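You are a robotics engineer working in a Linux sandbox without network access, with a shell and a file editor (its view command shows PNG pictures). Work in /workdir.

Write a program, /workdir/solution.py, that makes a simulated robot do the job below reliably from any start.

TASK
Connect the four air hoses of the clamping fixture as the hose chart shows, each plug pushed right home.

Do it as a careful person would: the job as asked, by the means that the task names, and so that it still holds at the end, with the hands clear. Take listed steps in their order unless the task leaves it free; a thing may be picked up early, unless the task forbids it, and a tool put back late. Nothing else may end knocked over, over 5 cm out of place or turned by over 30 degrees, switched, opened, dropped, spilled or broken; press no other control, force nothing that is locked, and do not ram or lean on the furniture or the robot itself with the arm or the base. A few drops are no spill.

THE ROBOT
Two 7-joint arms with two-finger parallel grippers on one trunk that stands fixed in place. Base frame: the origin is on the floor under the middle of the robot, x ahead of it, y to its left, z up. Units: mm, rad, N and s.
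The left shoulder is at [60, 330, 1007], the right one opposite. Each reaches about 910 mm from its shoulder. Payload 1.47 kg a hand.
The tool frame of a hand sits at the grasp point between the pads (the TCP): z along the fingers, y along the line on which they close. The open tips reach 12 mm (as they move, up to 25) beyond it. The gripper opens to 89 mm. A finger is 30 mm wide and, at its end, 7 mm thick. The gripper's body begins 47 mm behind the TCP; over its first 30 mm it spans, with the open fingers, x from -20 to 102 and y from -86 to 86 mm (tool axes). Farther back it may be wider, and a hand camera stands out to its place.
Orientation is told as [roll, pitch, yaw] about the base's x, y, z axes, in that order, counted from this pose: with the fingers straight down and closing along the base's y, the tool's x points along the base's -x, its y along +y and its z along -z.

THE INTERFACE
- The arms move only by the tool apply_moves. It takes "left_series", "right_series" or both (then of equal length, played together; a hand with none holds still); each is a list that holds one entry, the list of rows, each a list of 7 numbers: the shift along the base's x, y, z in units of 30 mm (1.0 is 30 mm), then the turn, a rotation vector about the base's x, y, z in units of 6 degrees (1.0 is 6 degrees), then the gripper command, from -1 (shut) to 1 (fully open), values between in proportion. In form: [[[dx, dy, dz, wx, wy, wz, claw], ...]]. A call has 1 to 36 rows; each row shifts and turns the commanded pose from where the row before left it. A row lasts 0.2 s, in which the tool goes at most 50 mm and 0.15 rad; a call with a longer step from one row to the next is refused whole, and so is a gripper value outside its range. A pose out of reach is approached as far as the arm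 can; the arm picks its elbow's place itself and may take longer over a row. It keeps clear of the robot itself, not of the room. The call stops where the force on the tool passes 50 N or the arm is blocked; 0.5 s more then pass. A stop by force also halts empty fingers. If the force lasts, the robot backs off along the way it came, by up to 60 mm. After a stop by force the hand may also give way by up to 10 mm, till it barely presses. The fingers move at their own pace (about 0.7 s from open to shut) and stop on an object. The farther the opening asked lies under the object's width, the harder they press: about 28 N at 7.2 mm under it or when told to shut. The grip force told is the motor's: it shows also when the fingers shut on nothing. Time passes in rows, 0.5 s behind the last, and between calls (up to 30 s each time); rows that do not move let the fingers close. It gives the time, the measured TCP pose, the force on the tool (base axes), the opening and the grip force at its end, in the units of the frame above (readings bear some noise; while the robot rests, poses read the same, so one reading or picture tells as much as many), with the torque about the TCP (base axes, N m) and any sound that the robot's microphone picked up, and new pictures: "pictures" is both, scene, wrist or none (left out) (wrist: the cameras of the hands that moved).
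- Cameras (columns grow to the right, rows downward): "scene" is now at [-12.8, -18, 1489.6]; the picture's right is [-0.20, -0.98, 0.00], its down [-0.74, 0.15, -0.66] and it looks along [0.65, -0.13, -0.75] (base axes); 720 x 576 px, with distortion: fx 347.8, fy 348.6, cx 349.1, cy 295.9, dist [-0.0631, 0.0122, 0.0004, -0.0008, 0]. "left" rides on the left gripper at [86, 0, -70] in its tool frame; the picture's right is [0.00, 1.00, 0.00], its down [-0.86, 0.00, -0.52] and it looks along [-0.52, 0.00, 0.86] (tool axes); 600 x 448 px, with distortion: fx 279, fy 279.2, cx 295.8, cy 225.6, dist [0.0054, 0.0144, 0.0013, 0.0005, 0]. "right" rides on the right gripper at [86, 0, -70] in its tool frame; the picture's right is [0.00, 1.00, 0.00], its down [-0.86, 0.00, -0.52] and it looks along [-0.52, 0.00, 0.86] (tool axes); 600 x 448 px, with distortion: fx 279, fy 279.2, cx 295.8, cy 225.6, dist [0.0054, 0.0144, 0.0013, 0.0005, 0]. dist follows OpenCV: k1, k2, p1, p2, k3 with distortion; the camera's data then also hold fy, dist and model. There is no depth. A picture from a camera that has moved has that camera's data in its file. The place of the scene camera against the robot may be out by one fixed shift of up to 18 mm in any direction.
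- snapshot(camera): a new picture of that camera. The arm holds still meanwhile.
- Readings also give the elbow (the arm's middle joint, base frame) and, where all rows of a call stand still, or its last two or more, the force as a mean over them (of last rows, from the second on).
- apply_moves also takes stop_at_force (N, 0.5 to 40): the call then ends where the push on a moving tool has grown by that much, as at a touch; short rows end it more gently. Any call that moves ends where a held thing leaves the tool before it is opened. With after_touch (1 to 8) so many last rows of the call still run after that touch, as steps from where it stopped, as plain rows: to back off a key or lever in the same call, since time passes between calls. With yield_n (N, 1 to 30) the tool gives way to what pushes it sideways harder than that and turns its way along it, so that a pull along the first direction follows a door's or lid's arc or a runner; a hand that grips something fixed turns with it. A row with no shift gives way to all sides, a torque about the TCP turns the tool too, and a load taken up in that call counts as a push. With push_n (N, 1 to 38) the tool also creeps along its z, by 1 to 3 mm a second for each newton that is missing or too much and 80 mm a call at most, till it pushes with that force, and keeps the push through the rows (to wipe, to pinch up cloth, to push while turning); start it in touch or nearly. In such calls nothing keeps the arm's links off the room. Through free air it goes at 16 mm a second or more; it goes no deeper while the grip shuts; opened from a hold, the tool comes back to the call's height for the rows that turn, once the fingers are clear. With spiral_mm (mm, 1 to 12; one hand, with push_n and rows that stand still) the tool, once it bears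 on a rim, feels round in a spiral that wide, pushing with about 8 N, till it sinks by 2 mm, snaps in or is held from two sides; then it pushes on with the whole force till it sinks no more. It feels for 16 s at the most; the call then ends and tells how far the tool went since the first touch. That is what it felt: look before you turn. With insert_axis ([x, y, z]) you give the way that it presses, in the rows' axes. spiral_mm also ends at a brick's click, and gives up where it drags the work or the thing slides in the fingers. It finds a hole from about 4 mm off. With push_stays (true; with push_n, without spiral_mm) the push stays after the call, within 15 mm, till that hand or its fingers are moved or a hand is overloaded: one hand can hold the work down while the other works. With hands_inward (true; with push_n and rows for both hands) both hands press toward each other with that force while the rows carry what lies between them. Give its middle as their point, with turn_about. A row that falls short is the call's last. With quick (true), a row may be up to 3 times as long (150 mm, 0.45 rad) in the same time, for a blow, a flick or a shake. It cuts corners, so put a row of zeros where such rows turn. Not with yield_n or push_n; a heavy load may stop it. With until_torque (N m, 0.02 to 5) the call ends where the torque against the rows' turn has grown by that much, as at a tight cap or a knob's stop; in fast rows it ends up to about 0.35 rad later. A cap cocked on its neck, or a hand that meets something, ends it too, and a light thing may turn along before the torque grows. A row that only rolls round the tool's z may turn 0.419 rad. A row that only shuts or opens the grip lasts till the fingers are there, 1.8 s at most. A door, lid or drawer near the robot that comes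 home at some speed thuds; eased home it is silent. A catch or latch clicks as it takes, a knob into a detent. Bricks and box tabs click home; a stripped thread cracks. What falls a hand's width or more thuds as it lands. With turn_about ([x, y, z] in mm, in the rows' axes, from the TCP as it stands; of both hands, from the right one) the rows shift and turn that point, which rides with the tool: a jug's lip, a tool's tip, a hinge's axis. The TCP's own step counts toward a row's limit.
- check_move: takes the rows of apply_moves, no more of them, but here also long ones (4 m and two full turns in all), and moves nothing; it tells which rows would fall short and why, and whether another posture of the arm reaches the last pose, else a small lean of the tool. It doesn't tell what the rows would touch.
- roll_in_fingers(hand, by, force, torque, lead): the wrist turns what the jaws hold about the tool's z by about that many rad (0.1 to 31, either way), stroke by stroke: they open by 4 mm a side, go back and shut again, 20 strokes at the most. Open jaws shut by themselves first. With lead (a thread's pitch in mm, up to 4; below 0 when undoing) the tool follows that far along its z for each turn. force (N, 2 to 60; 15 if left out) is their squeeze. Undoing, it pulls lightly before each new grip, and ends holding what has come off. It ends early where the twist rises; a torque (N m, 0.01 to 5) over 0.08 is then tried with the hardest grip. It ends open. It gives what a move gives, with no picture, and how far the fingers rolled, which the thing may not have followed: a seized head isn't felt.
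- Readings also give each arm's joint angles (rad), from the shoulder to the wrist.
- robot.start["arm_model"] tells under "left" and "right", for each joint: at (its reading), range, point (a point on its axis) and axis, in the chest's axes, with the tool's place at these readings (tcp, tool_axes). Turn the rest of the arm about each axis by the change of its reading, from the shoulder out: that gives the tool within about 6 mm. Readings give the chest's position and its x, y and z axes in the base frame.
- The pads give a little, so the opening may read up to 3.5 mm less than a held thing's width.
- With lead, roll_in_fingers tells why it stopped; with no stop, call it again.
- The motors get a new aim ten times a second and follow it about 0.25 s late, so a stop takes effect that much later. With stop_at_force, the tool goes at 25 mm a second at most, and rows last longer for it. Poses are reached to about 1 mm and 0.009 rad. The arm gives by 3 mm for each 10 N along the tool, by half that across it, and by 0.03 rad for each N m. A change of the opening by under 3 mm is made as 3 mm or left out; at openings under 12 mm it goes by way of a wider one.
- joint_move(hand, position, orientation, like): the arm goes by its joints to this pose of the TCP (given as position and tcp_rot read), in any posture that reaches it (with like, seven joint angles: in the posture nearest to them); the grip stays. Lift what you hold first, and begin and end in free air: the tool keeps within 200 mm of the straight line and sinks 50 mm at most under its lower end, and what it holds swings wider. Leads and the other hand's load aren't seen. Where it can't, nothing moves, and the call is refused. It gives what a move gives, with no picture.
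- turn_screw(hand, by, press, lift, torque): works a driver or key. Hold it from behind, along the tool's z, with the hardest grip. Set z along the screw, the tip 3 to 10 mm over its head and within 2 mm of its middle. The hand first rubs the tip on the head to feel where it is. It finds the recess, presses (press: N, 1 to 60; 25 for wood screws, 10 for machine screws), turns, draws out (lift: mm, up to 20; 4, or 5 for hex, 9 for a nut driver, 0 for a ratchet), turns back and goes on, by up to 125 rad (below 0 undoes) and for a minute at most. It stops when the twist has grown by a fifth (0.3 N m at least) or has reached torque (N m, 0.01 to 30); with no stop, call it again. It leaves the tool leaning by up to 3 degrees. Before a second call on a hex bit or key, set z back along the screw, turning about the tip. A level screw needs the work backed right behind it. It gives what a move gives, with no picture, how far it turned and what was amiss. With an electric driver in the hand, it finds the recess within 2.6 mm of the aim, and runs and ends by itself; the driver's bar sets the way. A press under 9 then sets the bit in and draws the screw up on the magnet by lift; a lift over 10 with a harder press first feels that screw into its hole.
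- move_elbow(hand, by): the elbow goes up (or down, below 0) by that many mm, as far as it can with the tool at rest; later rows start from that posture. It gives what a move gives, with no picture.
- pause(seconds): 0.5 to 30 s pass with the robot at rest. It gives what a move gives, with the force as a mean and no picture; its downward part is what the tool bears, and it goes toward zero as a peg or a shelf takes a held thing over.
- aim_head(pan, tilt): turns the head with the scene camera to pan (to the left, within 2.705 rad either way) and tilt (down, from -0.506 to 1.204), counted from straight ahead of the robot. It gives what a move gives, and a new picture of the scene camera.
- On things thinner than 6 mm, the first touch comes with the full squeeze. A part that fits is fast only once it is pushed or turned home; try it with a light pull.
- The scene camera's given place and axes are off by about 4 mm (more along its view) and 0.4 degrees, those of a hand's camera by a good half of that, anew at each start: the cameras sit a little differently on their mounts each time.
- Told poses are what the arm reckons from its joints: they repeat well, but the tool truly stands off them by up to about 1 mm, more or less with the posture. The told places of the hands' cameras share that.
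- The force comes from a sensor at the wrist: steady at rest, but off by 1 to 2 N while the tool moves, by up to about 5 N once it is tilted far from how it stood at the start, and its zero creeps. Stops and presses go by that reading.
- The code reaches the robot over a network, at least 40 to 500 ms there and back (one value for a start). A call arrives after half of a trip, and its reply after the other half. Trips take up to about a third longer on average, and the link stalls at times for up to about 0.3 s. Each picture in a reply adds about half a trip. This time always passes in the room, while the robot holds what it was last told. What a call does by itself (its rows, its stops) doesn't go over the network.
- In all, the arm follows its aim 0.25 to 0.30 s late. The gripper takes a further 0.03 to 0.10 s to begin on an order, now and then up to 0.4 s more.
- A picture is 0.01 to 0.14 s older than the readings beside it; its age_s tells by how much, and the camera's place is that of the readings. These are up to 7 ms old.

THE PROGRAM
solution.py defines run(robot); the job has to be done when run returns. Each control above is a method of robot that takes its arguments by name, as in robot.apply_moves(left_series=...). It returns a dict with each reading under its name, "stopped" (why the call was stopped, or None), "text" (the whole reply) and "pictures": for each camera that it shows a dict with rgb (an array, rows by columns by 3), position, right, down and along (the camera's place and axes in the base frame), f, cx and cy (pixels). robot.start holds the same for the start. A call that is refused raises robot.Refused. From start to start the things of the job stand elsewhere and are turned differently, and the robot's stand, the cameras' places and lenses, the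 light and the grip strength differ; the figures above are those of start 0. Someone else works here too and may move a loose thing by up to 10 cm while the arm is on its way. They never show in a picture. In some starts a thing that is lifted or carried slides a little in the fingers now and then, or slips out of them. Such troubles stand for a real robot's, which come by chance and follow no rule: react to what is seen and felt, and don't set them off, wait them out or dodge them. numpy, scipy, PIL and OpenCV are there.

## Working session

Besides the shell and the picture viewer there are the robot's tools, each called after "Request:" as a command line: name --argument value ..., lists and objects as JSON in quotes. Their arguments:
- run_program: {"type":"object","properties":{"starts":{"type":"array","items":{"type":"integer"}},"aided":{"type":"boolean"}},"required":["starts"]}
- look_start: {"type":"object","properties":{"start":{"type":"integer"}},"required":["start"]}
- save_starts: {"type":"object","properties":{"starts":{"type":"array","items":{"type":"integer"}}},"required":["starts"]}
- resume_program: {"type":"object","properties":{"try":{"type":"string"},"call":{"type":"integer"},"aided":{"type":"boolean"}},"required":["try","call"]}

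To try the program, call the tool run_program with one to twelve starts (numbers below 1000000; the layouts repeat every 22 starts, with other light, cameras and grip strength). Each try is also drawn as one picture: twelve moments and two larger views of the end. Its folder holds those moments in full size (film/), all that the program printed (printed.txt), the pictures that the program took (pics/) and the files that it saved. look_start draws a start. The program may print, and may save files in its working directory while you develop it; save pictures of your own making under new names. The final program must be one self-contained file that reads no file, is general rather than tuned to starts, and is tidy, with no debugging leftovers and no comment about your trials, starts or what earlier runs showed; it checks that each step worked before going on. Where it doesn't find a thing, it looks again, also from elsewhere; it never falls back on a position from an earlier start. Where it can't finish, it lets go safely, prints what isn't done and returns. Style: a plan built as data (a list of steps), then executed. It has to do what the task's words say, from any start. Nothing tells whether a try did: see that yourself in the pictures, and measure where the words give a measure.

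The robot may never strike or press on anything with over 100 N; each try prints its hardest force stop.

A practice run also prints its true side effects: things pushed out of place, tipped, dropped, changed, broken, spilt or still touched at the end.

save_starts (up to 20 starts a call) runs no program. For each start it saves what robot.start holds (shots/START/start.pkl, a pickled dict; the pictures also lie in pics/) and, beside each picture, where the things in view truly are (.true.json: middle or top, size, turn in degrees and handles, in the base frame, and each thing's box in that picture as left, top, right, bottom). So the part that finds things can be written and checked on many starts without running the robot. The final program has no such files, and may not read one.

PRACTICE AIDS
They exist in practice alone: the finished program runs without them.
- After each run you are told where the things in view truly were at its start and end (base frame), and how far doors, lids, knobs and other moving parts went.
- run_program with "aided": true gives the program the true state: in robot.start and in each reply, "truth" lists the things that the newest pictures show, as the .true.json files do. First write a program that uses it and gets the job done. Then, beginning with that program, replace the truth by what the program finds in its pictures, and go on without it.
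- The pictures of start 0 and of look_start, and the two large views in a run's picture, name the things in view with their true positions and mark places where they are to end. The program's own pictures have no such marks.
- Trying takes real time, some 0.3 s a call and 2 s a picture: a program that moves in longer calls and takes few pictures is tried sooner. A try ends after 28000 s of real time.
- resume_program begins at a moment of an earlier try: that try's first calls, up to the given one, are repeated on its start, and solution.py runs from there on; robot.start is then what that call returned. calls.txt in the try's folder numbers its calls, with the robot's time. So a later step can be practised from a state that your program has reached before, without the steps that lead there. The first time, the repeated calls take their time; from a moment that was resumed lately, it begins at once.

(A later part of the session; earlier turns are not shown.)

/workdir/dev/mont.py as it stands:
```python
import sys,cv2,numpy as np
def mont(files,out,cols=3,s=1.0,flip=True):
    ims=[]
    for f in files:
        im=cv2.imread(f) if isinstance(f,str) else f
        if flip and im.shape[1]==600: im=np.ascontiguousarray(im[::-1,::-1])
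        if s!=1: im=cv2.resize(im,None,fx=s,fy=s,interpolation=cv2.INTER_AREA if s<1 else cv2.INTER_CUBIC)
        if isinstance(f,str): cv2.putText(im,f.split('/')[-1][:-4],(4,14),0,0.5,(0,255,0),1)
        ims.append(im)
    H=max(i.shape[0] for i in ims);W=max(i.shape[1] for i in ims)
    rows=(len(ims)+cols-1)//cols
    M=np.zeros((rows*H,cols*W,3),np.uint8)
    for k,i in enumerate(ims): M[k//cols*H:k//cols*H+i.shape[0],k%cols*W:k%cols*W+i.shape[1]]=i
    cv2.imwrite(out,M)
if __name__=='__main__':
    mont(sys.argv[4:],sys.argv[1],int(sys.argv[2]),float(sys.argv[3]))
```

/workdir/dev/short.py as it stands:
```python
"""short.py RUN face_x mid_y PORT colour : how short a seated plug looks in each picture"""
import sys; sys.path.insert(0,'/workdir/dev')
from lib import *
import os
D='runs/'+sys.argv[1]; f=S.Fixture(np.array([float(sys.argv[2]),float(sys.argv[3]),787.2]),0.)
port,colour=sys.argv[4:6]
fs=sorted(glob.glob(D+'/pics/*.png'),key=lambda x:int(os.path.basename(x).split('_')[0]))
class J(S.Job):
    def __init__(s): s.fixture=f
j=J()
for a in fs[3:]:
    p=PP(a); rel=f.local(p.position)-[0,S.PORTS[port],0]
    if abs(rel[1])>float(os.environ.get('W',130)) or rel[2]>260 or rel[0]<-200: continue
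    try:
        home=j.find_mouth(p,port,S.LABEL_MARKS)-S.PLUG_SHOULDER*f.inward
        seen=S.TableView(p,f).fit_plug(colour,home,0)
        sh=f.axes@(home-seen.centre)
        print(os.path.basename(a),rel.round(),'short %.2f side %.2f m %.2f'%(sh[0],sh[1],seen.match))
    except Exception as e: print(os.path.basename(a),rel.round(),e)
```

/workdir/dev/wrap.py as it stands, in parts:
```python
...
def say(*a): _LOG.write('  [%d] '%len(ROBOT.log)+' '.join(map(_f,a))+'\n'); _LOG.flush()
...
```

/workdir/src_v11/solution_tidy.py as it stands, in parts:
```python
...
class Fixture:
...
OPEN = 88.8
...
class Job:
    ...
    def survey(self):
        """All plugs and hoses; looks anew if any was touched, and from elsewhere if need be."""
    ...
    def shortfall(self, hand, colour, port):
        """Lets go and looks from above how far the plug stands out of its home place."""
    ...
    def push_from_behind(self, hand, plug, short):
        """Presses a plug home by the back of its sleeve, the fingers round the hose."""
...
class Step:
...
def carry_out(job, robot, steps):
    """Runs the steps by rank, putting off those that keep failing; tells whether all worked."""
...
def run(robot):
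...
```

```bash
cd /workdir; cat src/d_hoses.py
```

```text
# ------------------------------------------------------------------ plugs and hoses

# A plug, along its axis from its middle.
PLUG_RADIUS, PLUG_TIP, PLUG_SHOULDER, PLUG_REAR = 8.0, 22.0, 8.0, -22.0
NIPPLE_RADIUS = 3.5
HOSE_RADIUS, HOSE_LENGTH, HOSE_STEP = 3.0, 400.0, 6.0
COLOURS = ("blue", "yellow")


@dataclass(eq=False)
class Plug:
    colour: str
    centre: np.ndarray
    heading: float
    match: float
    view: "TableView"
    port: str = None
    other: "Plug" = None
    hose: np.ndarray = None

    @property
    def plain(self):
        """Whether both ends of its hose are seen beyond doubt."""
        return self.other is not None and all(p.port or p.match > 0.8 for p in (self, self.other))

    def point(self, along):
        return self.centre + np.multiply.outer(along, ahead(self.heading))

    def local(self, points):
        return (points - self.centre) @ level_axes(self.heading).T

    def distance(self, plug):
        """How far it would have had to move to be the other plug; one in a port stays there."""
        if self.port or plug.port:
            return 0 if self.port == plug.port else np.inf
        return np.linalg.norm(self.centre - plug.centre)

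    def overlaps(self, plug):
        body = span(-18, 6, 6)
        rise = np.abs(self.centre[2] - plug.centre[2])
        return distances(self.point(body), plug.point(body)).min() < 9 + rise / 2


def plug_radius(along):
    return np.where(along <= PLUG_SHOULDER, PLUG_RADIUS, NIPPLE_RADIUS)


def plug_pattern(colour, a, b):
    """A plug from above: its height, its share of colour, and all but one or the other flank."""
    radius = np.interp(a, [-22.5, -22, -18, 8, 8.5], [HOSE_RADIUS, 5, 8, 8, 0])
    height = np.sqrt(np.maximum(radius ** 2 - b ** 2, 0))
    front = PLUG_SHOULDER if colour == "yellow" else 0.0  # the brass hexagon passes for yellow
    shown = inside(b, -radius, radius, 1.5) * inside(a, -99, front, 1.5)
    near = (a >= -38) & (a <= 20) & (np.abs(b) <= 12)
    halves = [near & (side * b <= np.maximum(radius - 1, 3)) for side in (1, -1)]
    return np.stack([a, b, height], axis=-1), shown, halves


PLUG_PATTERNS = {colour: plug_pattern(colour, *np.mgrid[-38:21, -12:13]) for colour in COLOURS}


class TableView:
    """A picture of the table, with the blue and the yellow parts told from the rest."""

    def __init__(self, picture, fixture):
        self.picture, self.fixture = picture, fixture
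        top = self.plane(0, span(-250, -20, 2), span(-480, 480, 2))
        seen = picture.sample(picture.rgb, top)
        seen = seen[seen.mean(axis=2) > 40]
        plain = np.median(seen if len(seen) else picture.rgb.reshape(-1, 3), axis=0)
        red, blue = picture.rgb[..., 0], picture.rgb[..., 2]
        lit = np.clip((red / plain[0] - 0.7) / 0.4, 0, 1)
        self.layers = {"yellow": (red - blue - (plain[0] - plain[2]) - 10) * lit,
                       "blue": blue * plain[0] / plain[2] - red - 15}
        for colour, layer in self.layers.items():
            seen = picture.sample(layer, top)
            full = np.percentile(seen[seen > 30], 75) if (seen > 30).sum() > 50 else 70.0
            layer = np.clip(layer / np.float32(full), 0, 1)
            width = int(30 * picture.focal[0] / (picture.position[2] - fixture.table)) * 2 + 1
            broad = cv2.medianBlur((255 * layer).astype(np.uint8), width) > 60
            self.layers[colour] = np.where(broad, np.float32(0.4), layer)  # floor or wood, no hose
        blue = blue * plain[0] / plain[2]
        self.tint = (red - blue) / (red + blue + 20)

    def plane(self, height, depths, sides):
        fixture = self.fixture
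        return grid(fixture.over_table(0, 0, height), fixture.inward, depths, fixture.left, sides)

    def shows(self, colour, points):
        return self.picture.sample(self.layers[colour], points)

    def on_level(self, point, height):
        """Where the line of sight through a point meets a level above the table."""
        ray = point - self.picture.position
        return point + ray * (self.fixture.table + height - point[2]) / ray[2]

    def plug_likeness(self, colour, centre, heading):
        """How well a plug fits here; other hoses may lie along one flank or across it."""
        points, shown, halves = PLUG_PATTERNS[colour]
        points = centre + points @ level_axes(heading)
        own, other = (self.shows(name, points) for name in sorted(COLOURS, key=colour.__ne__))
        filled = np.nan_to_num(own[19:37, 8:17]).mean()
        seen = np.maximum(own, other * shown)
        one_sided = max(likeness(seen[half], shown[half]) for half in halves)
        return max(likeness(seen, shown), one_sided - 0.1) * min(1.0, filled / 0.65)

    def fit_plug(self, colour, centre, heading):
        def score(x):
            return self.plug_likeness(colour, np.array([x[0], x[1], centre[2]]), x[2])

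        (x, y, heading), match = climb(score, [centre[0], centre[1], heading], [2, 2, 6])
        return Plug(colour, np.array([x, y, centre[2]]), wrap(heading), match, self)

    def fit_held_plug(self, colour, centre, heading):
        """The place of a plug that lies in the shade of the fingers, and how well it fits."""
        points, shown, _ = PLUG_PATTERNS["yellow"]
        sleeve = PLUG_PATTERNS["blue"][1] * (2 if colour == "blue" else 0)
        axes, tint = level_axes(heading), np.clip(self.tint, -0.4, 0.4)

        def score(x):
            seen = self.picture.sample(tint, centre + (points[14:] + [x[0], x[1], 0]) @ axes)
            return likeness(seen, (shown - sleeve)[14:])

        shift, match = climb(score, max(product(span(-12, 12, 2), [0]), key=score), [1, 1])
        return centre + shift @ axes[:2], match

    def seated_plugs(self):
        plugs = []
        for name in PORTS:
            home = self.fixture.port(name) - PLUG_SHOULDER * self.fixture.inward
            plug = max((self.fit_plug(colour, home, self.fixture.heading) for colour in COLOURS),
                       key=lambda plug: plug.match)
            depth, side, _ = self.fixture.axes @ (plug.centre - home)
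            straight = abs(wrap(plug.heading - self.fixture.heading)) < 20
            if plug.match > 0.65 and straight and -16 < depth < 8 and abs(side) < 7:
                plugs.append(replace(plug, port=name))
        return plugs

    def lying_plugs(self, colour, seated):
        """All that looks like a plug on the table, some of it both ways round."""
        ground = self.plane(PLUG_RADIUS, span(TABLE_EDGE - 30, 16, 2), span(-600, 600, 2))
        seen, headings = np.nan_to_num(self.shows(colour, ground)), span(0, 345, 15)
        window = grid(0, self.fixture.inward, span(-38, 38, 2), self.fixture.left, span(-38, 38, 2))
        contrast = np.zeros((len(headings), *seen.shape))
        for layer, heading in zip(contrast, headings):
            along, across = window @ ahead(heading), window @ ahead(heading + 90)
            _, shown, halves = plug_pattern(colour, along, across)
            for half in halves:
                kernel = (shown - shown[half].mean()) * half
                np.maximum(layer, cv2.filter2D(seen, -1, kernel / np.sum(kernel ** 2)), out=layer)
        highest = ndimage.maximum_filter(contrast, (5, 7, 7), mode="wrap")
        peaks = (contrast == highest) & (contrast > 0.52)
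        fits = [self.fit_plug(colour, ground[i, j], headings[k]) for k, i, j in np.argwhere(peaks)]
        found = [replace(p, centre=self.on_level(p.centre, PLUG_RADIUS)) for p in seated]
        for plug in sorted(fits, key=lambda p: -p.match):
            if plug.match > 0.62 and not any(
                    p.port or p.match > plug.match + 0.12 or abs(wrap(p.heading - plug.heading)) < 40
                    for p in found if p.overlaps(plug)):
                found.append(plug)
        return [p for p in found if not p.port and self.fixture.local(p.centre)[0] > TABLE_EDGE + 3]

    def trace(self, plug, ends):
        """Follows a plug's hose; for each of the ends, the cost and the way to it."""
        bends = np.array([-45.0, -24, -12, -5, 0, 5, 12, 24, 45])
        ways = self.on_level(plug.point(PLUG_REAR), HOSE_RADIUS)[None, None]
        headings, costs = np.array([plug.heading + 180]), np.zeros(1)
        best = [(np.inf, None)] * len(ends)
        for length in span(HOSE_STEP, HOSE_LENGTH + 96, HOSE_STEP):
            headings = (headings[:, None] + bends).ravel()
            parents = np.arange(len(headings)) // len(bends)
            tips = ways[parents, -1] + HOSE_STEP * ahead(headings)
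            shown = np.minimum(np.nan_to_num(self.shows(plug.colour, tips[None])[0]) / 0.7, 1)
            costs = (costs[:, None] + (bends / 30) ** 2).ravel() + 1 - shown
            order = np.argsort(costs)
            cells = np.rint(np.c_[tips[:, :2] / 2, headings / 10])[order] @ [1e8, 1e4, 1]
            keep = order[np.sort(np.unique(cells, return_index=True)[1])[:500]]
            ways = np.concatenate([ways[parents[keep]], tips[keep, None]], axis=1)
            headings, costs = headings[keep], costs[keep]
            if length < HOSE_LENGTH / 3:
                continue
            for i, end in enumerate(ends):
                goal = self.on_level(end.point(PLUG_REAR), HOSE_RADIUS)
                total = (costs + np.linalg.norm(ways[:, -1] - goal, axis=1) / 3
                         + np.abs(wrap(headings - end.heading)) / 20
                         + abs(length - HOSE_LENGTH) / (15 if end.port or plug.port else 5))
                if total.min() < best[i][0]:
                    best[i] = (total.min(), ways[total.argmin()])
        return best

    def links(self, candidates):
        """The possible hoses between like plugs, each as its cost, its two plugs and its way."""
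        plugs = [p for p in candidates if p.port or p.view is self]
        beyond = [p for p in candidates if p not in plugs
                  and np.isnan(self.shows(p.colour, p.point(span(-40, 40, 40))[None])).any()]
        for plug in plugs:
            ends = [end for end in plugs + beyond if not end.overlaps(plug)]
            for end, (cost, way) in zip(ends, self.trace(plug, ends)):
                yield cost + 80 * (2 - plug.match - end.match), plug, end, way

    def clutter(self, plug=None, with_hose=False):
        """Points of the table that blue or yellow things cover, but for the given plug."""
        ground = self.plane(HOSE_RADIUS, span(-300, -4, 1.5), span(-600, 600, 1.5))
        points = ground[sum(self.shows(colour, ground) for colour in COLOURS) > 0.45]
        own = [(plug.point(span(-20, 6, 2)), PLUG_RADIUS + 2.5)] if plug else []
        own += [(plug.hose, HOSE_RADIUS + 4.5)] if with_hose else []
        for centres, radius in own:
            rays = points - self.picture.position
            misses = np.linalg.norm(np.cross(rays[:, None], centres - self.picture.position), axis=2)
            points = points[misses.min(axis=1) > radius * np.linalg.norm(rays, axis=1)]
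        return points

    def stray_hose(self, colour, known):
        """Where a hose that belongs to none of the known plugs leaves the table, and its heading."""
        ground = self.plane(HOSE_RADIUS, TABLE_EDGE + span(3, 60, 1.5), span(-450, 450, 1.5))
        points = ground[self.shows(colour, ground) > 0.6]
        for plug in known:
            points = points[distances(points, [*plug.hose, *plug.point(span(-24, 24, 6))]) > 13]
        depths = self.fixture.local(points)[:, 0]
        if np.sum(depths < TABLE_EDGE + 25) < 30:
            return None
        points = points[distances(points, [points[np.argsort(depths)[5]]]) < 36]
        x, y, _ = np.linalg.svd(points - points.mean(axis=0))[2][0]
        return points.mean(axis=0), np.degrees(np.arctan(y / x))


def find_plugs(views, earlier):
    """The plugs in several views; each is linked with its hose's other end, or is in a port.

    Where hoses touch or cross, the pairing that keeps their ends nearest to the earlier ones wins.
    """
    def same(plug, other):
        return plug.port == other.port if plug.port or other.port else plug.overlaps(other)

    def worth(link):
        cost, plug, end, _ = link
        drift = min([p.distance(plug) + p.other.distance(end)
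                     for p in earlier if p.other and p.colour == plug.colour] + [500])
        return 85 - cost - np.sqrt(drift)

    def apart(links):
        return not any(same(p, q) for a, b in combinations(links, 2) for p in a[1:3] for q in b[1:3])

    sightings = sorted((plug for view in views for plug in view.seated_plugs()), key=lambda p: p.match)
    seated = list({plug.port: plug for plug in sightings}.values())
    plugs = []
    for colour in COLOURS:
        candidates = [plug for plug in seated if plug.colour == colour]
        candidates += [plug for view in views for plug in view.lying_plugs(colour, seated)]
        links = [(worth(link), *link[1:]) for view in views for link in view.links(candidates)]
        links = [link for link in links if link[0] > 0]
        choices = [choice for count in (0, 1, 2) for choice in combinations(links, count)]
        choices.sort(key=lambda choice: -sum(link[0] for link in choice))
        for cost, plug, end, way in next(filter(apart, choices)):  #DBG
            plug.cost = end.cost = cost  #DBG
        for _, plug, end, way in next(filter(apart, choices)):
            plug.other, plug.hose, end.other, end.hose = end, way, plug, way[::-1]
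            plugs += [plug, end]
    return plugs + [plug for plug in seated if plug.other is None]
```

```bash
cd /workdir; sed -n 345,460p runs/048_start201/calls.txt | cut -c1-220; ls runs/048_start201/pics | awk -F_ '$1>=400' | grep png | tr '\n' ' '; wc -l runs/048_start201/calls.txt
```

```text
345 713.5 s apply_moves
346 714.7 s apply_moves
347 715.9 s apply_moves
348 717.3 s apply_moves
349 718.7 s apply_moves
350 720.1 s apply_moves
351 721.5 s apply_moves
352 722.9 s apply_moves
353 724.2 s apply_moves
354 725.6 s apply_moves
355 727.0 s apply_moves
356 728.4 s apply_moves
357 729.8 s apply_moves
358 731.2 s apply_moves
359 732.6 s apply_moves
360 734.0 s apply_moves
361 735.5 s apply_moves
362 737.1 s apply_moves
363 738.1 s apply_moves
364 738.2 s snapshot
365 742.9 s apply_moves
366 743.0 s snapshot
367 743.1 s snapshot
368 751.7 s apply_moves
369 751.8 s check_move
370 754.1 s apply_moves
371 754.2 s snapshot
372 755.9 s apply_moves
373 757.2 s apply_moves
374 758.6 s apply_moves
375 760.5 s apply_moves
376 762.0 s apply_moves
377 763.2 s apply_moves
378 765.0 s apply_moves
379 769.6 s apply_moves
380 769.6 s snapshot
381 769.7 s snapshot
382 777.8 s apply_moves
383 777.8 s check_move
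384 780.0 s apply_moves
385 780.1 s snapshot
386 781.5 s apply_moves
387 783.5 s apply_moves
388 784.9 s apply_moves
389 786.7 s apply_moves
390 788.5 s apply_moves
391 790.7 s apply_moves
392 792.5 s apply_moves
393 797.0 s apply_moves
394 797.1 s snapshot
395 797.2 s snapshot
396 805.3 s apply_moves
397 805.3 s check_move
398 807.5 s apply_moves
399 807.6 s snapshot
400 809.2 s apply_moves
401 810.6 s apply_moves
402 812.0 s apply_moves
403 815.1 s apply_moves
404 815.9 s apply_moves
405 817.1 s apply_moves
406 820.2 s apply_moves
407 822.6 s apply_moves
408 823.8 s apply_moves
409 824.6 s apply_moves
410 825.8 s apply_moves
411 827.6 s apply_moves
412 832.2 s apply_moves
413 832.2 s snapshot
414 832.3 s snapshot
415 841.0 s apply_moves
416 841.0 s check_move
417 843.6 s apply_moves
418 843.6 s snapshot
419 845.1 s apply_moves
420 846.1 s apply_moves
421 847.8 s apply_moves
422 850.5 s apply_moves
423 851.3 s apply_moves
424 852.5 s apply_moves
425 859.5 s apply_moves
426 859.5 s snapshot
427 861.7 s apply_moves
428 862.5 s apply_moves
429 863.6 s apply_moves
430 866.2 s apply_moves
431 867.6 s apply_moves
432 869.0 s apply_moves
433 870.4 s apply_moves
434 871.8 s apply_moves
435 873.1 s apply_moves
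436 874.5 s apply_moves
437 875.9 s apply_moves
438 877.3 s apply_moves
439 878.7 s apply_moves
440 880.1 s apply_moves
441 881.5 s apply_moves
442 882.9 s apply_moves
443 884.2 s apply_moves
444 885.6 s apply_moves
445 887.2 s apply_moves
446 888.4 s apply_moves
447 889.7 s apply_moves
448 891.1 s apply_moves
449 891.1 s snapshot
450 896.7 s apply_moves
451 896.7 s snapshot
452 896.8 s snapshot
453 905.7 s apply_moves
454 905.7 s check_move
455 908.5 s apply_moves
456 908.5 s snapshot
457 910.2 s apply_moves
458 911.5 s apply_moves
459 912.9 s apply_moves
460 915.9 s apply_moves
407_right.png 409_left.png 410_right.png 415_right.png 424_left.png 425_right.png 429_right.png 439_left.png 440_right.png 444_right.png 458_left.png 459_right.png 464_left.png 472_left.png 496_left.png 498_left.png 499_right.png 503_right.png 518_left.png 519_right.png 523_right.png 531_right.png 553_right.png 555_left.png 556_right.png 558_left.png 559_right.png 561_left.png 562_right.png 566_left.png 576_left.png 598_left.png 612_left.png 615_left.png 616_right.png 618_left.png 619_right.png 569 runs/048_start201/calls.txt
```

View /workdir/runs/048_start201/film.png

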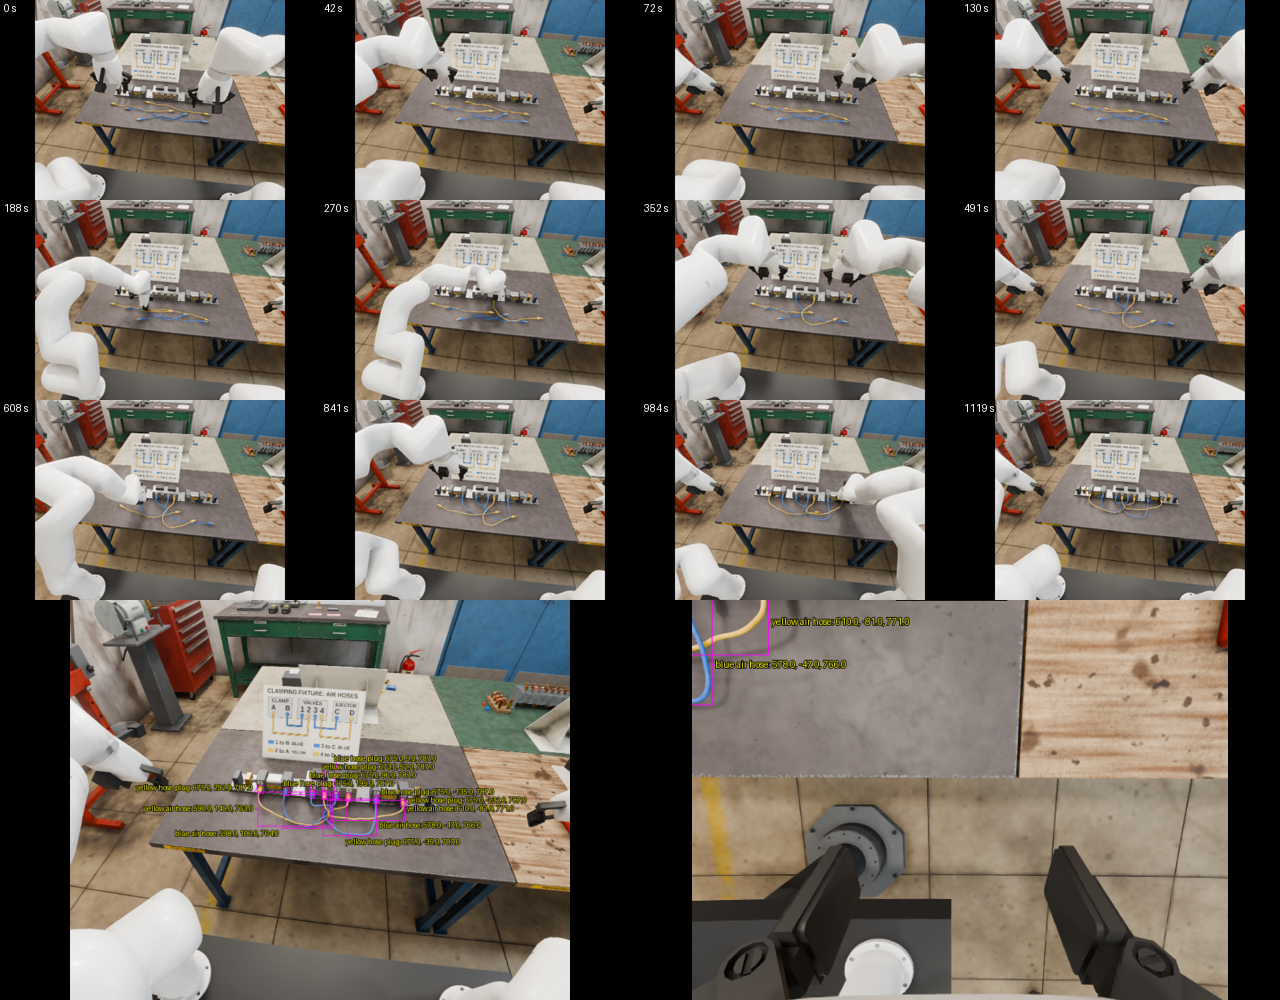

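```bash
cd /workdir; python3 dev/short.py 048_start201 683 30 2 yellow | tail -12; sed -n 520,569p runs/048_start201/calls.txt | tr '\n' ';'; cat dev/lib.py; cat dev/tv.py
```

```text
149_left.png [-54. -87. 164.] short 0.00 side 0.00 m -0.00
166_right.png [-34.  45. 117.] short 0.00 side 0.00 m -0.00
191_right.png [-55.  44. 164.] short 0.00 side 0.00 m -0.00
208_left.png [-33. -43. 117.] short 0.00 side 0.00 m -0.00
233_left.png [-54. -43. 165.] short 0.00 side 0.00 m -0.00
241_right.png [-112.  -76.  190.] short 0.00 side 0.00 m -0.00
270_right.png [-103. -125.  192.] port 2 is not in view
285_right.png [-105. -128.  192.] port 2 is not in view
566_left.png [-108. -121.  191.] short 0.00 side 0.00 m -0.00
576_left.png [-34.   0. 119.] short 0.00 side 0.00 m -0.00
598_left.png [-54.  -0. 165.] short 1.77 side 0.35 m 0.92
612_left.png [-54.   1. 165.] short 1.81 side 0.29 m 0.92
520 1027.9 s apply_moves;521 1030.4 s apply_moves;522 1031.7 s apply_moves;523 1033.3 s apply_moves;524 1034.7 s apply_moves;525 1042.9 s apply_moves;526 1042.9 s snapshot;527 1045.1 s apply_moves;528 1045.8 s apply_moves;529 1047.0 s apply_moves;530 1050.1 s apply_moves;531 1051.5 s apply_moves;532 1052.9 s apply_moves;533 1054.3 s apply_moves;534 1055.7 s apply_moves;535 1057.0 s apply_moves;536 1058.4 s apply_moves;537 1059.8 s apply_moves;538 1061.2 s apply_moves;539 1062.6 s apply_moves;540 1064.0 s apply_moves;541 1065.4 s apply_moves;542 1066.8 s apply_moves;543 1068.1 s apply_moves;544 1069.5 s apply_moves;545 1071.1 s apply_moves;546 1072.5 s apply_moves;547 1073.9 s apply_moves;548 1073.9 s snapshot;549 1075.0 s apply_moves;550 1076.8 s apply_moves;551 1079.8 s apply_moves;552 1081.0 s apply_moves;553 1082.2 s apply_moves;554 1083.6 s apply_moves;555 1085.0 s apply_moves;556 1086.3 s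 apply_moves;557 1087.7 s apply_moves;558 1090.1 s apply_moves;559 1092.1 s apply_moves;560 1093.8 s apply_moves;561 1095.0 s apply_moves;562 1095.0 s snapshot;563 1100.5 s apply_moves;564 1100.6 s snapshot;565 1100.7 s snapshot;566 1109.2 s apply_moves;567 1109.2 s snapshot;568 1109.3 s snapshot;569 1119.5 s apply_moves;import glob,pickle,sys,types,numpy as np,cv2
sys.path.insert(0,'/workdir/dev')
from mont import mont
def source(): return ''.join(open(f).read() for f in sorted(glob.glob('/workdir/src/[a-y]_*.py')))
S=types.ModuleType('S'); sys.modules['S']=S
open('/workdir/tmp/_all.py','w').write(source())
S.say=lambda *a: None
exec(compile(source(),'/workdir/tmp/_all.py','exec'),S.__dict__)
def pk(f): return pickle.load(open(f,'rb'))
def P(f): return S.Picture(pk(f)['pic'])
import json,cam
def PP(f): return S.Picture(cam.load(f))
def bgr(a): return np.clip(np.nan_to_num(a),0,255).astype(np.uint8)[:,:,::-1].copy()
np.set_printoptions(suppress=True,precision=2,linewidth=160)
def draw(views,plugs,f,s=2.0):
    g=S.grid(f.middle-[0,0,43],f.inward,S.span(-330,40,s)[::-1],f.left,S.span(-540,540,s)[::-1])
    a,b=[v.picture.sample(v.picture.rgb,g) for v in (views[0],views[-1])]
    w=np.zeros(a.shape[:2],bool); w[:,:a.shape[1]//2]=True; w=(w&np.isfinite(a[...,0]))|~np.isfinite(b[...,0])
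    im=bgr(np.where(w[...,None],a,b))
    def px(p): q=f.local(p); return (int(round((540-q[1])/s)),int(round((40-q[0])/s)))
    for i,p in enumerate(plugs):
        if p.hose is not None and plugs.index(p.other)>i:
            cv2.polylines(im,[np.array([px(q) for q in p.hose])],False,[(0,0,255),(0,130,0),(255,0,255),(0,0,0),(255,255,255)][sum(1 for k,q in enumerate(plugs[:i]) if q.other is not None and plugs.index(q.other)>k)%5],1)
        cv2.arrowedLine(im,px(p.point(-22)),px(p.point(22)),(0,255,0) if p.other else (0,0,255),1,tipLength=.2)
        cv2.putText(im,'%s%d/%d'%(p.port+':' if p.port else '',p.match*100,getattr(p,'cost',-1)),px(p.centre+[-22,20,0]),0,.35,(255,255,255),1)
    return im
"""top views of a tidy run: tv.py RUN face_x mid_y [first last]"""
import sys; sys.path.insert(0,'/workdir/dev')
from lib import *
import os
D='runs/'+sys.argv[1]; f=S.Fixture(np.array([float(sys.argv[2]),float(sys.argv[3]),787.]),0.)
lo,hi=map(int,sys.argv[4:6]) if len(sys.argv)>4 else (0,9999)
fs=sorted(glob.glob(D+'/pics/*.png'),key=lambda x:int(os.path.basename(x).split('_')[0]))
ims=[]
for a,b in zip(fs,fs[1:]):
    k=int(os.path.basename(a).split('_')[0])
    if not(lo<=k<=hi and 'left' in a and 'right' in b): continue
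    pa,pb=PP(a),PP(b)
    if min(pa.position[2],pb.position[2])<1150 or k<5: continue
    s=1.6; g=S.grid(f.middle-[0,0,43],f.inward,S.span(-290,20,s)[::-1],f.left,S.span(-float(os.environ.get("R",480)),float(os.environ.get("L",480)),s)[::-1])
    x,y=pa.sample(pa.rgb,g),pb.sample(pb.rgb,g); w=np.zeros(x.shape[:2],bool); w[:,:x.shape[1]//2]=True
    im=bgr(np.where(w[...,None],x,y)); cv2.putText(im,str(k),(4,16),0,.5,(0,255,0),1); ims.append(im)
while len(ims)%3: ims.append(ims[0]*0)
cv2.imwrite('tmp/m.png',np.vstack([np.hstack(ims[i:i+3]) for i in range(0,len(ims),3)]))
```

```bash
cd /workdir; python3 - <<'E'
import cv2,numpy as np
ims=[cv2.imread(f'runs/048_start201/pics/{n}_left.png') for n in (576,598,612)]
cr=[cv2.resize(i[100:380,170:430],None,fx=2,fy=2,interpolation=cv2.INTER_CUBIC) for i in ims]
cv2.imwrite('tmp/m.png',np.hstack(cr))
E
cat tmp/exp165.py; cat dev/build.sh; cat dev/wrap.py
```

```text
# ------------------------------------------------------------------ the plan

ROUNDS = 2


@dataclass(eq=False)
class Step:
    title: str
    action: Callable
    arguments: tuple = ()
    rank: Callable = lambda *arguments: 0
    attempts: int = 4


def preparation(job):
    return [Step("find the fixture and read the chart", job.locate),
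            Step("feel the table", job.feel_table)]


def plan(job):
    """Stages of steps: the valve ends, out of the crowded middle, go first; short loops before long."""
    loops = sorted(job.chart, key=lambda line: abs(PORTS[line[0]] - PORTS[line[1]]))
    valve_ends = [(port, colour) for port, _, colour in job.chart]
    cylinder_ends = [(port, colour) for _, port, colour in loops]
    return [
        [Step(f"make room for plug {port}", job.clear_front, (port,), job.remoteness)
         for port, _ in valve_ends],
        [Step(f"{colour} plug into port {port}", job.connect, (port,), job.remoteness, attempts=8)
         for port, colour in valve_ends],
        [Step(f"make room for plug {port}", job.clear_front, (port,), job.remoteness)
         for port, _ in cylinder_ends],
        [Step(f"{colour} plug into port {port}", job.connect, (port,), attempts=8)
         for port, colour in cylinder_ends],
        [Step("check the hoses against the chart", job.check, attempts=2)],
    ]


def carry_out(job, robot, steps):
    """Runs the steps by rank, putting off those that keep failing; tells whether all worked."""
    failures = {step: 0 for step in steps}
    complete = True
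    while failures:
        step = next(iter(failures))
        try:
            step = min(failures, key=lambda s: (failures[s] // 3, s.rank(*s.arguments)))
            step.action(failures[step], *step.arguments)
            print(f"{step.title}: done")
            del failures[step]
        except (Setback, robot.Refused) as setback:
            print(f"{step.title}: {setback}")
            with suppress(Setback, robot.Refused):
                job.let_go()
            failures[step] += 1
            if failures[step] == step.attempts:
                complete = False
                del failures[step]
    return complete


def run(robot):
    job = Job(robot)
    job.fixture = Fixture(np.array([683.0, -70.0, 787.2]), 0.0)
    job.chart = [("1","B","blue"),("2","A","yellow"),("3","C","blue"),("4","D","yellow")]
    job.survey()
    def show():
        for t in ROBOT.truth:
            if "plug" in t["name"]: say(t["name"], t["centre"], t.get("tilt"), {k: v for k, v in t.items() if k not in ("name", "centre", "tilt", "box", "size")})
    show()
    for port, colour in (("2", "yellow"), ("3", "blue"), ("D", "yellow")):
        hand = job.choose_hand(job.port_pose(port, -PLUG_ENTRY - 25))
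        hand.snapped = False
        hand.go(shifted(job.port_pose(port, 70), 80 * UP))
        short, seen = job.shortfall(hand, colour, port)
        job.push_from_behind(hand, seen, short)
        short, seen = job.shortfall(hand, colour, port)
    job.touched = True
    job.survey()
    show()
    carry_out(job, robot, [Step("take the hands clear", job.withdraw)])
#!/bin/bash
# usage: build.sh [experiment.py]
cd /workdir
cat src/[a-y]_*.py ${1:-src/z_run.py} dev/wrap.py > solution.py
python3 -m py_compile solution.py


# ---- development logging only
import pickle as _pk, traceback as _tb, builtins as _bi
np.set_printoptions(suppress=True,precision=1,linewidth=200)
_LOG=open('dbg.txt','w')
def _f(a): return '%.2f'%a if isinstance(a,float) else str(a)
def say(*a): _LOG.write('  [%d] '%len(ROBOT.log)+' '.join(map(_f,a))+'\n'); _LOG.flush()
def print(*a):
    _LOG.write(' '.join(map(str,a))+'\n'); _LOG.flush()
    if not str(a[0]).endswith('done'): _bi.print(*a)
_N=[0]
def _save(tag,im):
    cv2.imwrite('%03d_%s.png'%(len(ROBOT.log),tag),im)
def _bgr(a): return np.clip(np.nan_to_num(a),0,255).astype(np.uint8)[:,:,::-1].copy()
def note_survey(job,views,plugs):
    f,s=job.fixture,1.8
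    g=views[0].plane(4,span(-310,50,s)[::-1],span(-540,540,s)[::-1])
    a,b=[v.picture.sample(v.picture.rgb,g) for v in views]
    w=np.zeros(a.shape[:2],bool); w[:,:a.shape[1]//2]=True
    im=_bgr(np.where(w[...,None],a,b))
    def px(p): q=f.local(p); return (int(round((540-q[1])/s)),int(round((50-q[0])/s)))
    for i,p in enumerate(plugs):
        if p.other is not None and plugs.index(p.other)>i:
            cv2.polylines(im,[np.array([px(q) for q in p.hose])],False,[(0,0,255),(0,130,0),(255,0,255),(0,0,0),(255,255,255)][sum(1 for k,q in enumerate(plugs[:i]) if q.other is not None and plugs.index(q.other)>k)%5],1)
        cv2.arrowedLine(im,px(p.point(-22)),px(p.point(22)),(0,255,0) if p.other else (0,0,255),1,tipLength=.2)
    cv2.putText(im,str(len(ROBOT.log)),(4,16),0,.5,(0,255,0),1)
    _save('survey',im)
    def nm(p): return (p.port or '(%d,%d,%d)'%(*f.local(p.centre)[:2],p.heading))+':%d'%(p.match*100)
    say('survey',' | '.join('%s %s-%s c%d'%(p.colour[0],nm(p),nm(p.other) if p.other else '?',getattr(p,'cost',-1)) for i,p in enumerate(plugs) if p.other is None or plugs.index(p.other)>i))
    _pk.dump((f.middle,f.heading,[np.median(h.camera_errors,axis=0) for h in job.hands]),open('fixture.pkl','wb'))
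def _true(p):
    T=[t for t in ROBOT.truth or [] if 'plug' in t['name']]
    return min(T,key=lambda t:np.linalg.norm(np.array(t['centre'])-p)) if T else None
def note_pick(job,plug,seen,room):
    t=_true(seen.centre); R=np.array([ahead(seen.heading),ahead(seen.heading+90),UP])
    say('hover',job.fixture.local(seen.centre)[:2],seen.heading,'m',seen.match,'vs survey',R@(seen.centre-plug.centre),'room',room,*(('true-seen',R@(t['centre']-seen.centre),t['tilt']) if t else ()))
def note_held(job,hand,held,match,slide,side):
    t=_true(held)
    say('held',hand.name,'slide',slide,'side',side,'m',match,'gap',hand.gap,*(('true-seen',t['centre']-held,'z',t['centre'][2],t['tilt']) if t else ()))
def true_tip(job,hand,port=None):
    t=_true(job.fixture.port(port) if port else hand.position+[20,0,-20])
    return (t['centre'],t['tilt']) if t else ''
def note_press(job,reached,force,lead,hand):
    say('     press',reached,force,lead,true_tip(job,hand),'SNAP' if hand.snapped else '',hand.stopped or '')
class _Proxy:
    def __init__(s, r):
        s._r=r; s.start=r.start; s.Refused=r.Refused; s.log=[]; s.truth=r.start.get('truth')
    def __getattr__(s, name):
        f=getattr(s._r,name)
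        def call(**kw):
            rep=f(**kw)
            if rep.get('truth'): s.truth=rep['truth']
            s.log.append((name,kw,{k:v for k,v in rep.items() if k not in('pictures','text')}))
            if rep.get('heard') and 'snap' not in str(rep['heard']): say('HEARD',rep['heard'])
            if rep.get('stopped') and 'stop_at_force' not in kw: say('STOPPED',rep['stopped'])
            return rep
        return call
_run=run
def run(robot):
    global ROBOT
    ROBOT=p=_Proxy(robot)
    try: _run(p)
    except Exception: print(_tb.format_exc())
    finally: _pk.dump(p.log,open('log.pkl','wb'))
```

View /workdir/tmp/m.png

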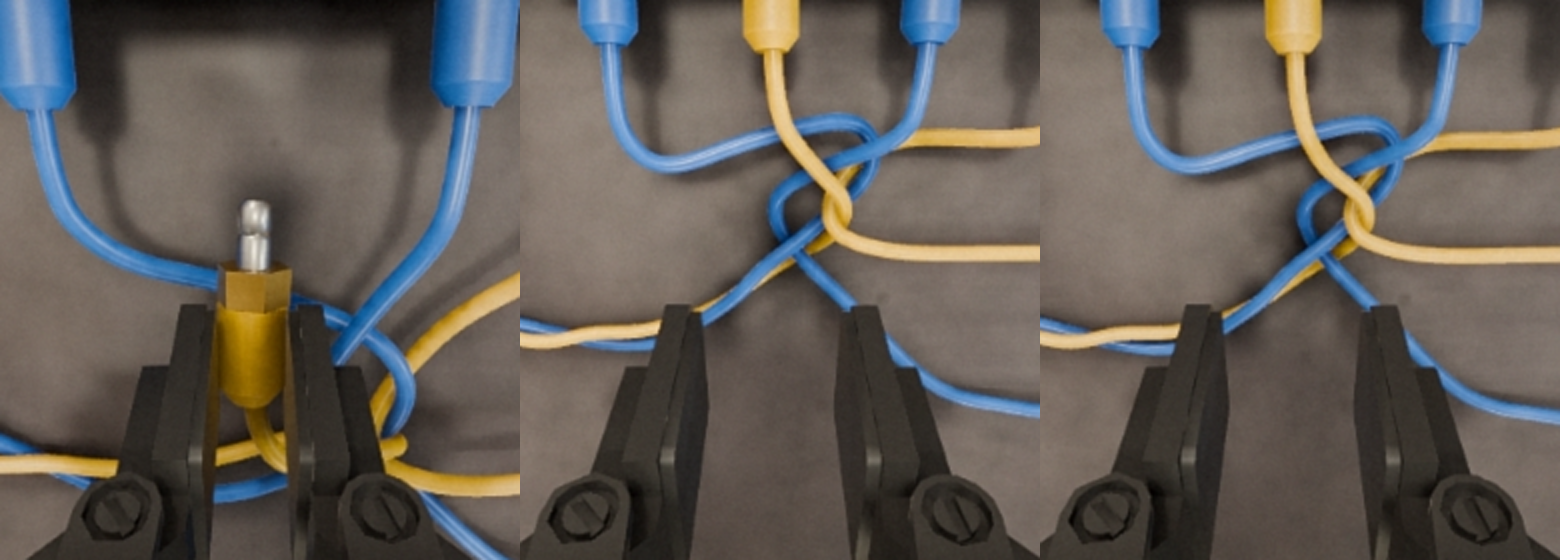

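```bash
cd /workdir; python3 - <<'E'
s=open('tmp/exp165.py').read()
i=s.index('def run(robot):')
s=s[:i]+'''def run(robot):
    job = Job(robot)
    job.fixture = Fixture(np.array([683.0, 30.0, 787.2]), 0.0)
    job.chart = [("1","B","blue"),("2","A","yellow"),("3","C","blue"),("4","D","yellow")]
    def show():
        for t in ROBOT.truth:
            if "plug" in t["name"] or "air hose" in t["name"]: say(t["name"], t["centre"], t.get("tilt"))
    hand = job.hands[0]
    hand.camera_errors = [np.zeros(3)]
    hand.claw = 2 * 28 / OPEN - 1
    for port, colour in (("2", "yellow"),):
        hand.snapped = True
        short, seen = job.shortfall(hand, colour, port)
        show()
        job.push_from_behind(hand, seen, short)
        short, seen = job.shortfall(hand, colour, port)
        hand.snapped = False
        job.push_from_behind(hand, seen, short)
        short, seen = job.shortfall(hand, colour, port)
    job.touched = True
    job.survey()
    show()
    carry_out(job, robot, [Step("take the hands clear", job.withdraw)])
'''
open('tmp/exp201.py','w').write(s)
E
dev/build.sh tmp/exp201.py
```

```text
(no output)
```

Request:
resume_program --try "runs/048_start201" --call 548 --aided true

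```text
start 201: the program ran to its end; ended at 1164 s after 58 calls; force stops 0; side effects: none; picture: runs/049_start201/film.png
truly, at the start (base frame, mm): blue air hose middle [544.0, 81.0, 746.0]; blue hose plug middle [566.0, 293.0, 748.0], turned -166.0 degrees; blue hose plug middle [568.0, -120.0, 748.0], turned 23.0 degrees; yellow air hose middle [579.0, 193.0, 745.0]; yellow hose plug middle [597.0, 412.0, 748.0], turned 172.0 degrees; yellow hose plug middle [584.0, -25.0, 748.0], turned 6.0 degrees; blue air hose middle [518.0, -28.0, 745.0]; blue hose plug middle [486.0, 186.0, 748.0], turned 15.0 degrees; blue hose plug middle [519.0, -248.0, 748.0], turned 179.0 degrees; yellow air hose middle [614.0, -55.0, 743.0]; yellow hose plug middle [645.0, 162.0, 748.0], turned -8.0 degrees; yellow hose plug middle [584.0, -273.0, 748.0], turned 173.0 degrees
truly, at the end (base frame, mm): blue air hose middle [599.0, 106.0, 764.0]; blue hose plug middle [675.0, 195.0, 787.0], turned -86.0 degrees; blue hose plug middle [675.0, 96.0, 787.0], turned 94.0 degrees; yellow air hose middle [591.0, 148.0, 763.0]; yellow hose plug middle [675.0, 292.0, 787.0], turned 89.0 degrees; yellow hose plug middle [675.0, 52.0, 787.0], turned 90.0 degrees; blue air hose middle [579.0, -47.0, 766.0]; blue hose plug middle [675.0, 9.0, 787.0], turned -92.0 degrees; blue hose plug middle [675.0, -135.0, 787.0], turned -95.0 degrees; yellow air hose middle [611.0, -81.0, 771.0]; yellow hose plug middle [675.0, -35.0, 787.0], turned -88.0 degrees; yellow hose plug middle [675.0, -231.0, 787.0], turned -91.0 degrees
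```

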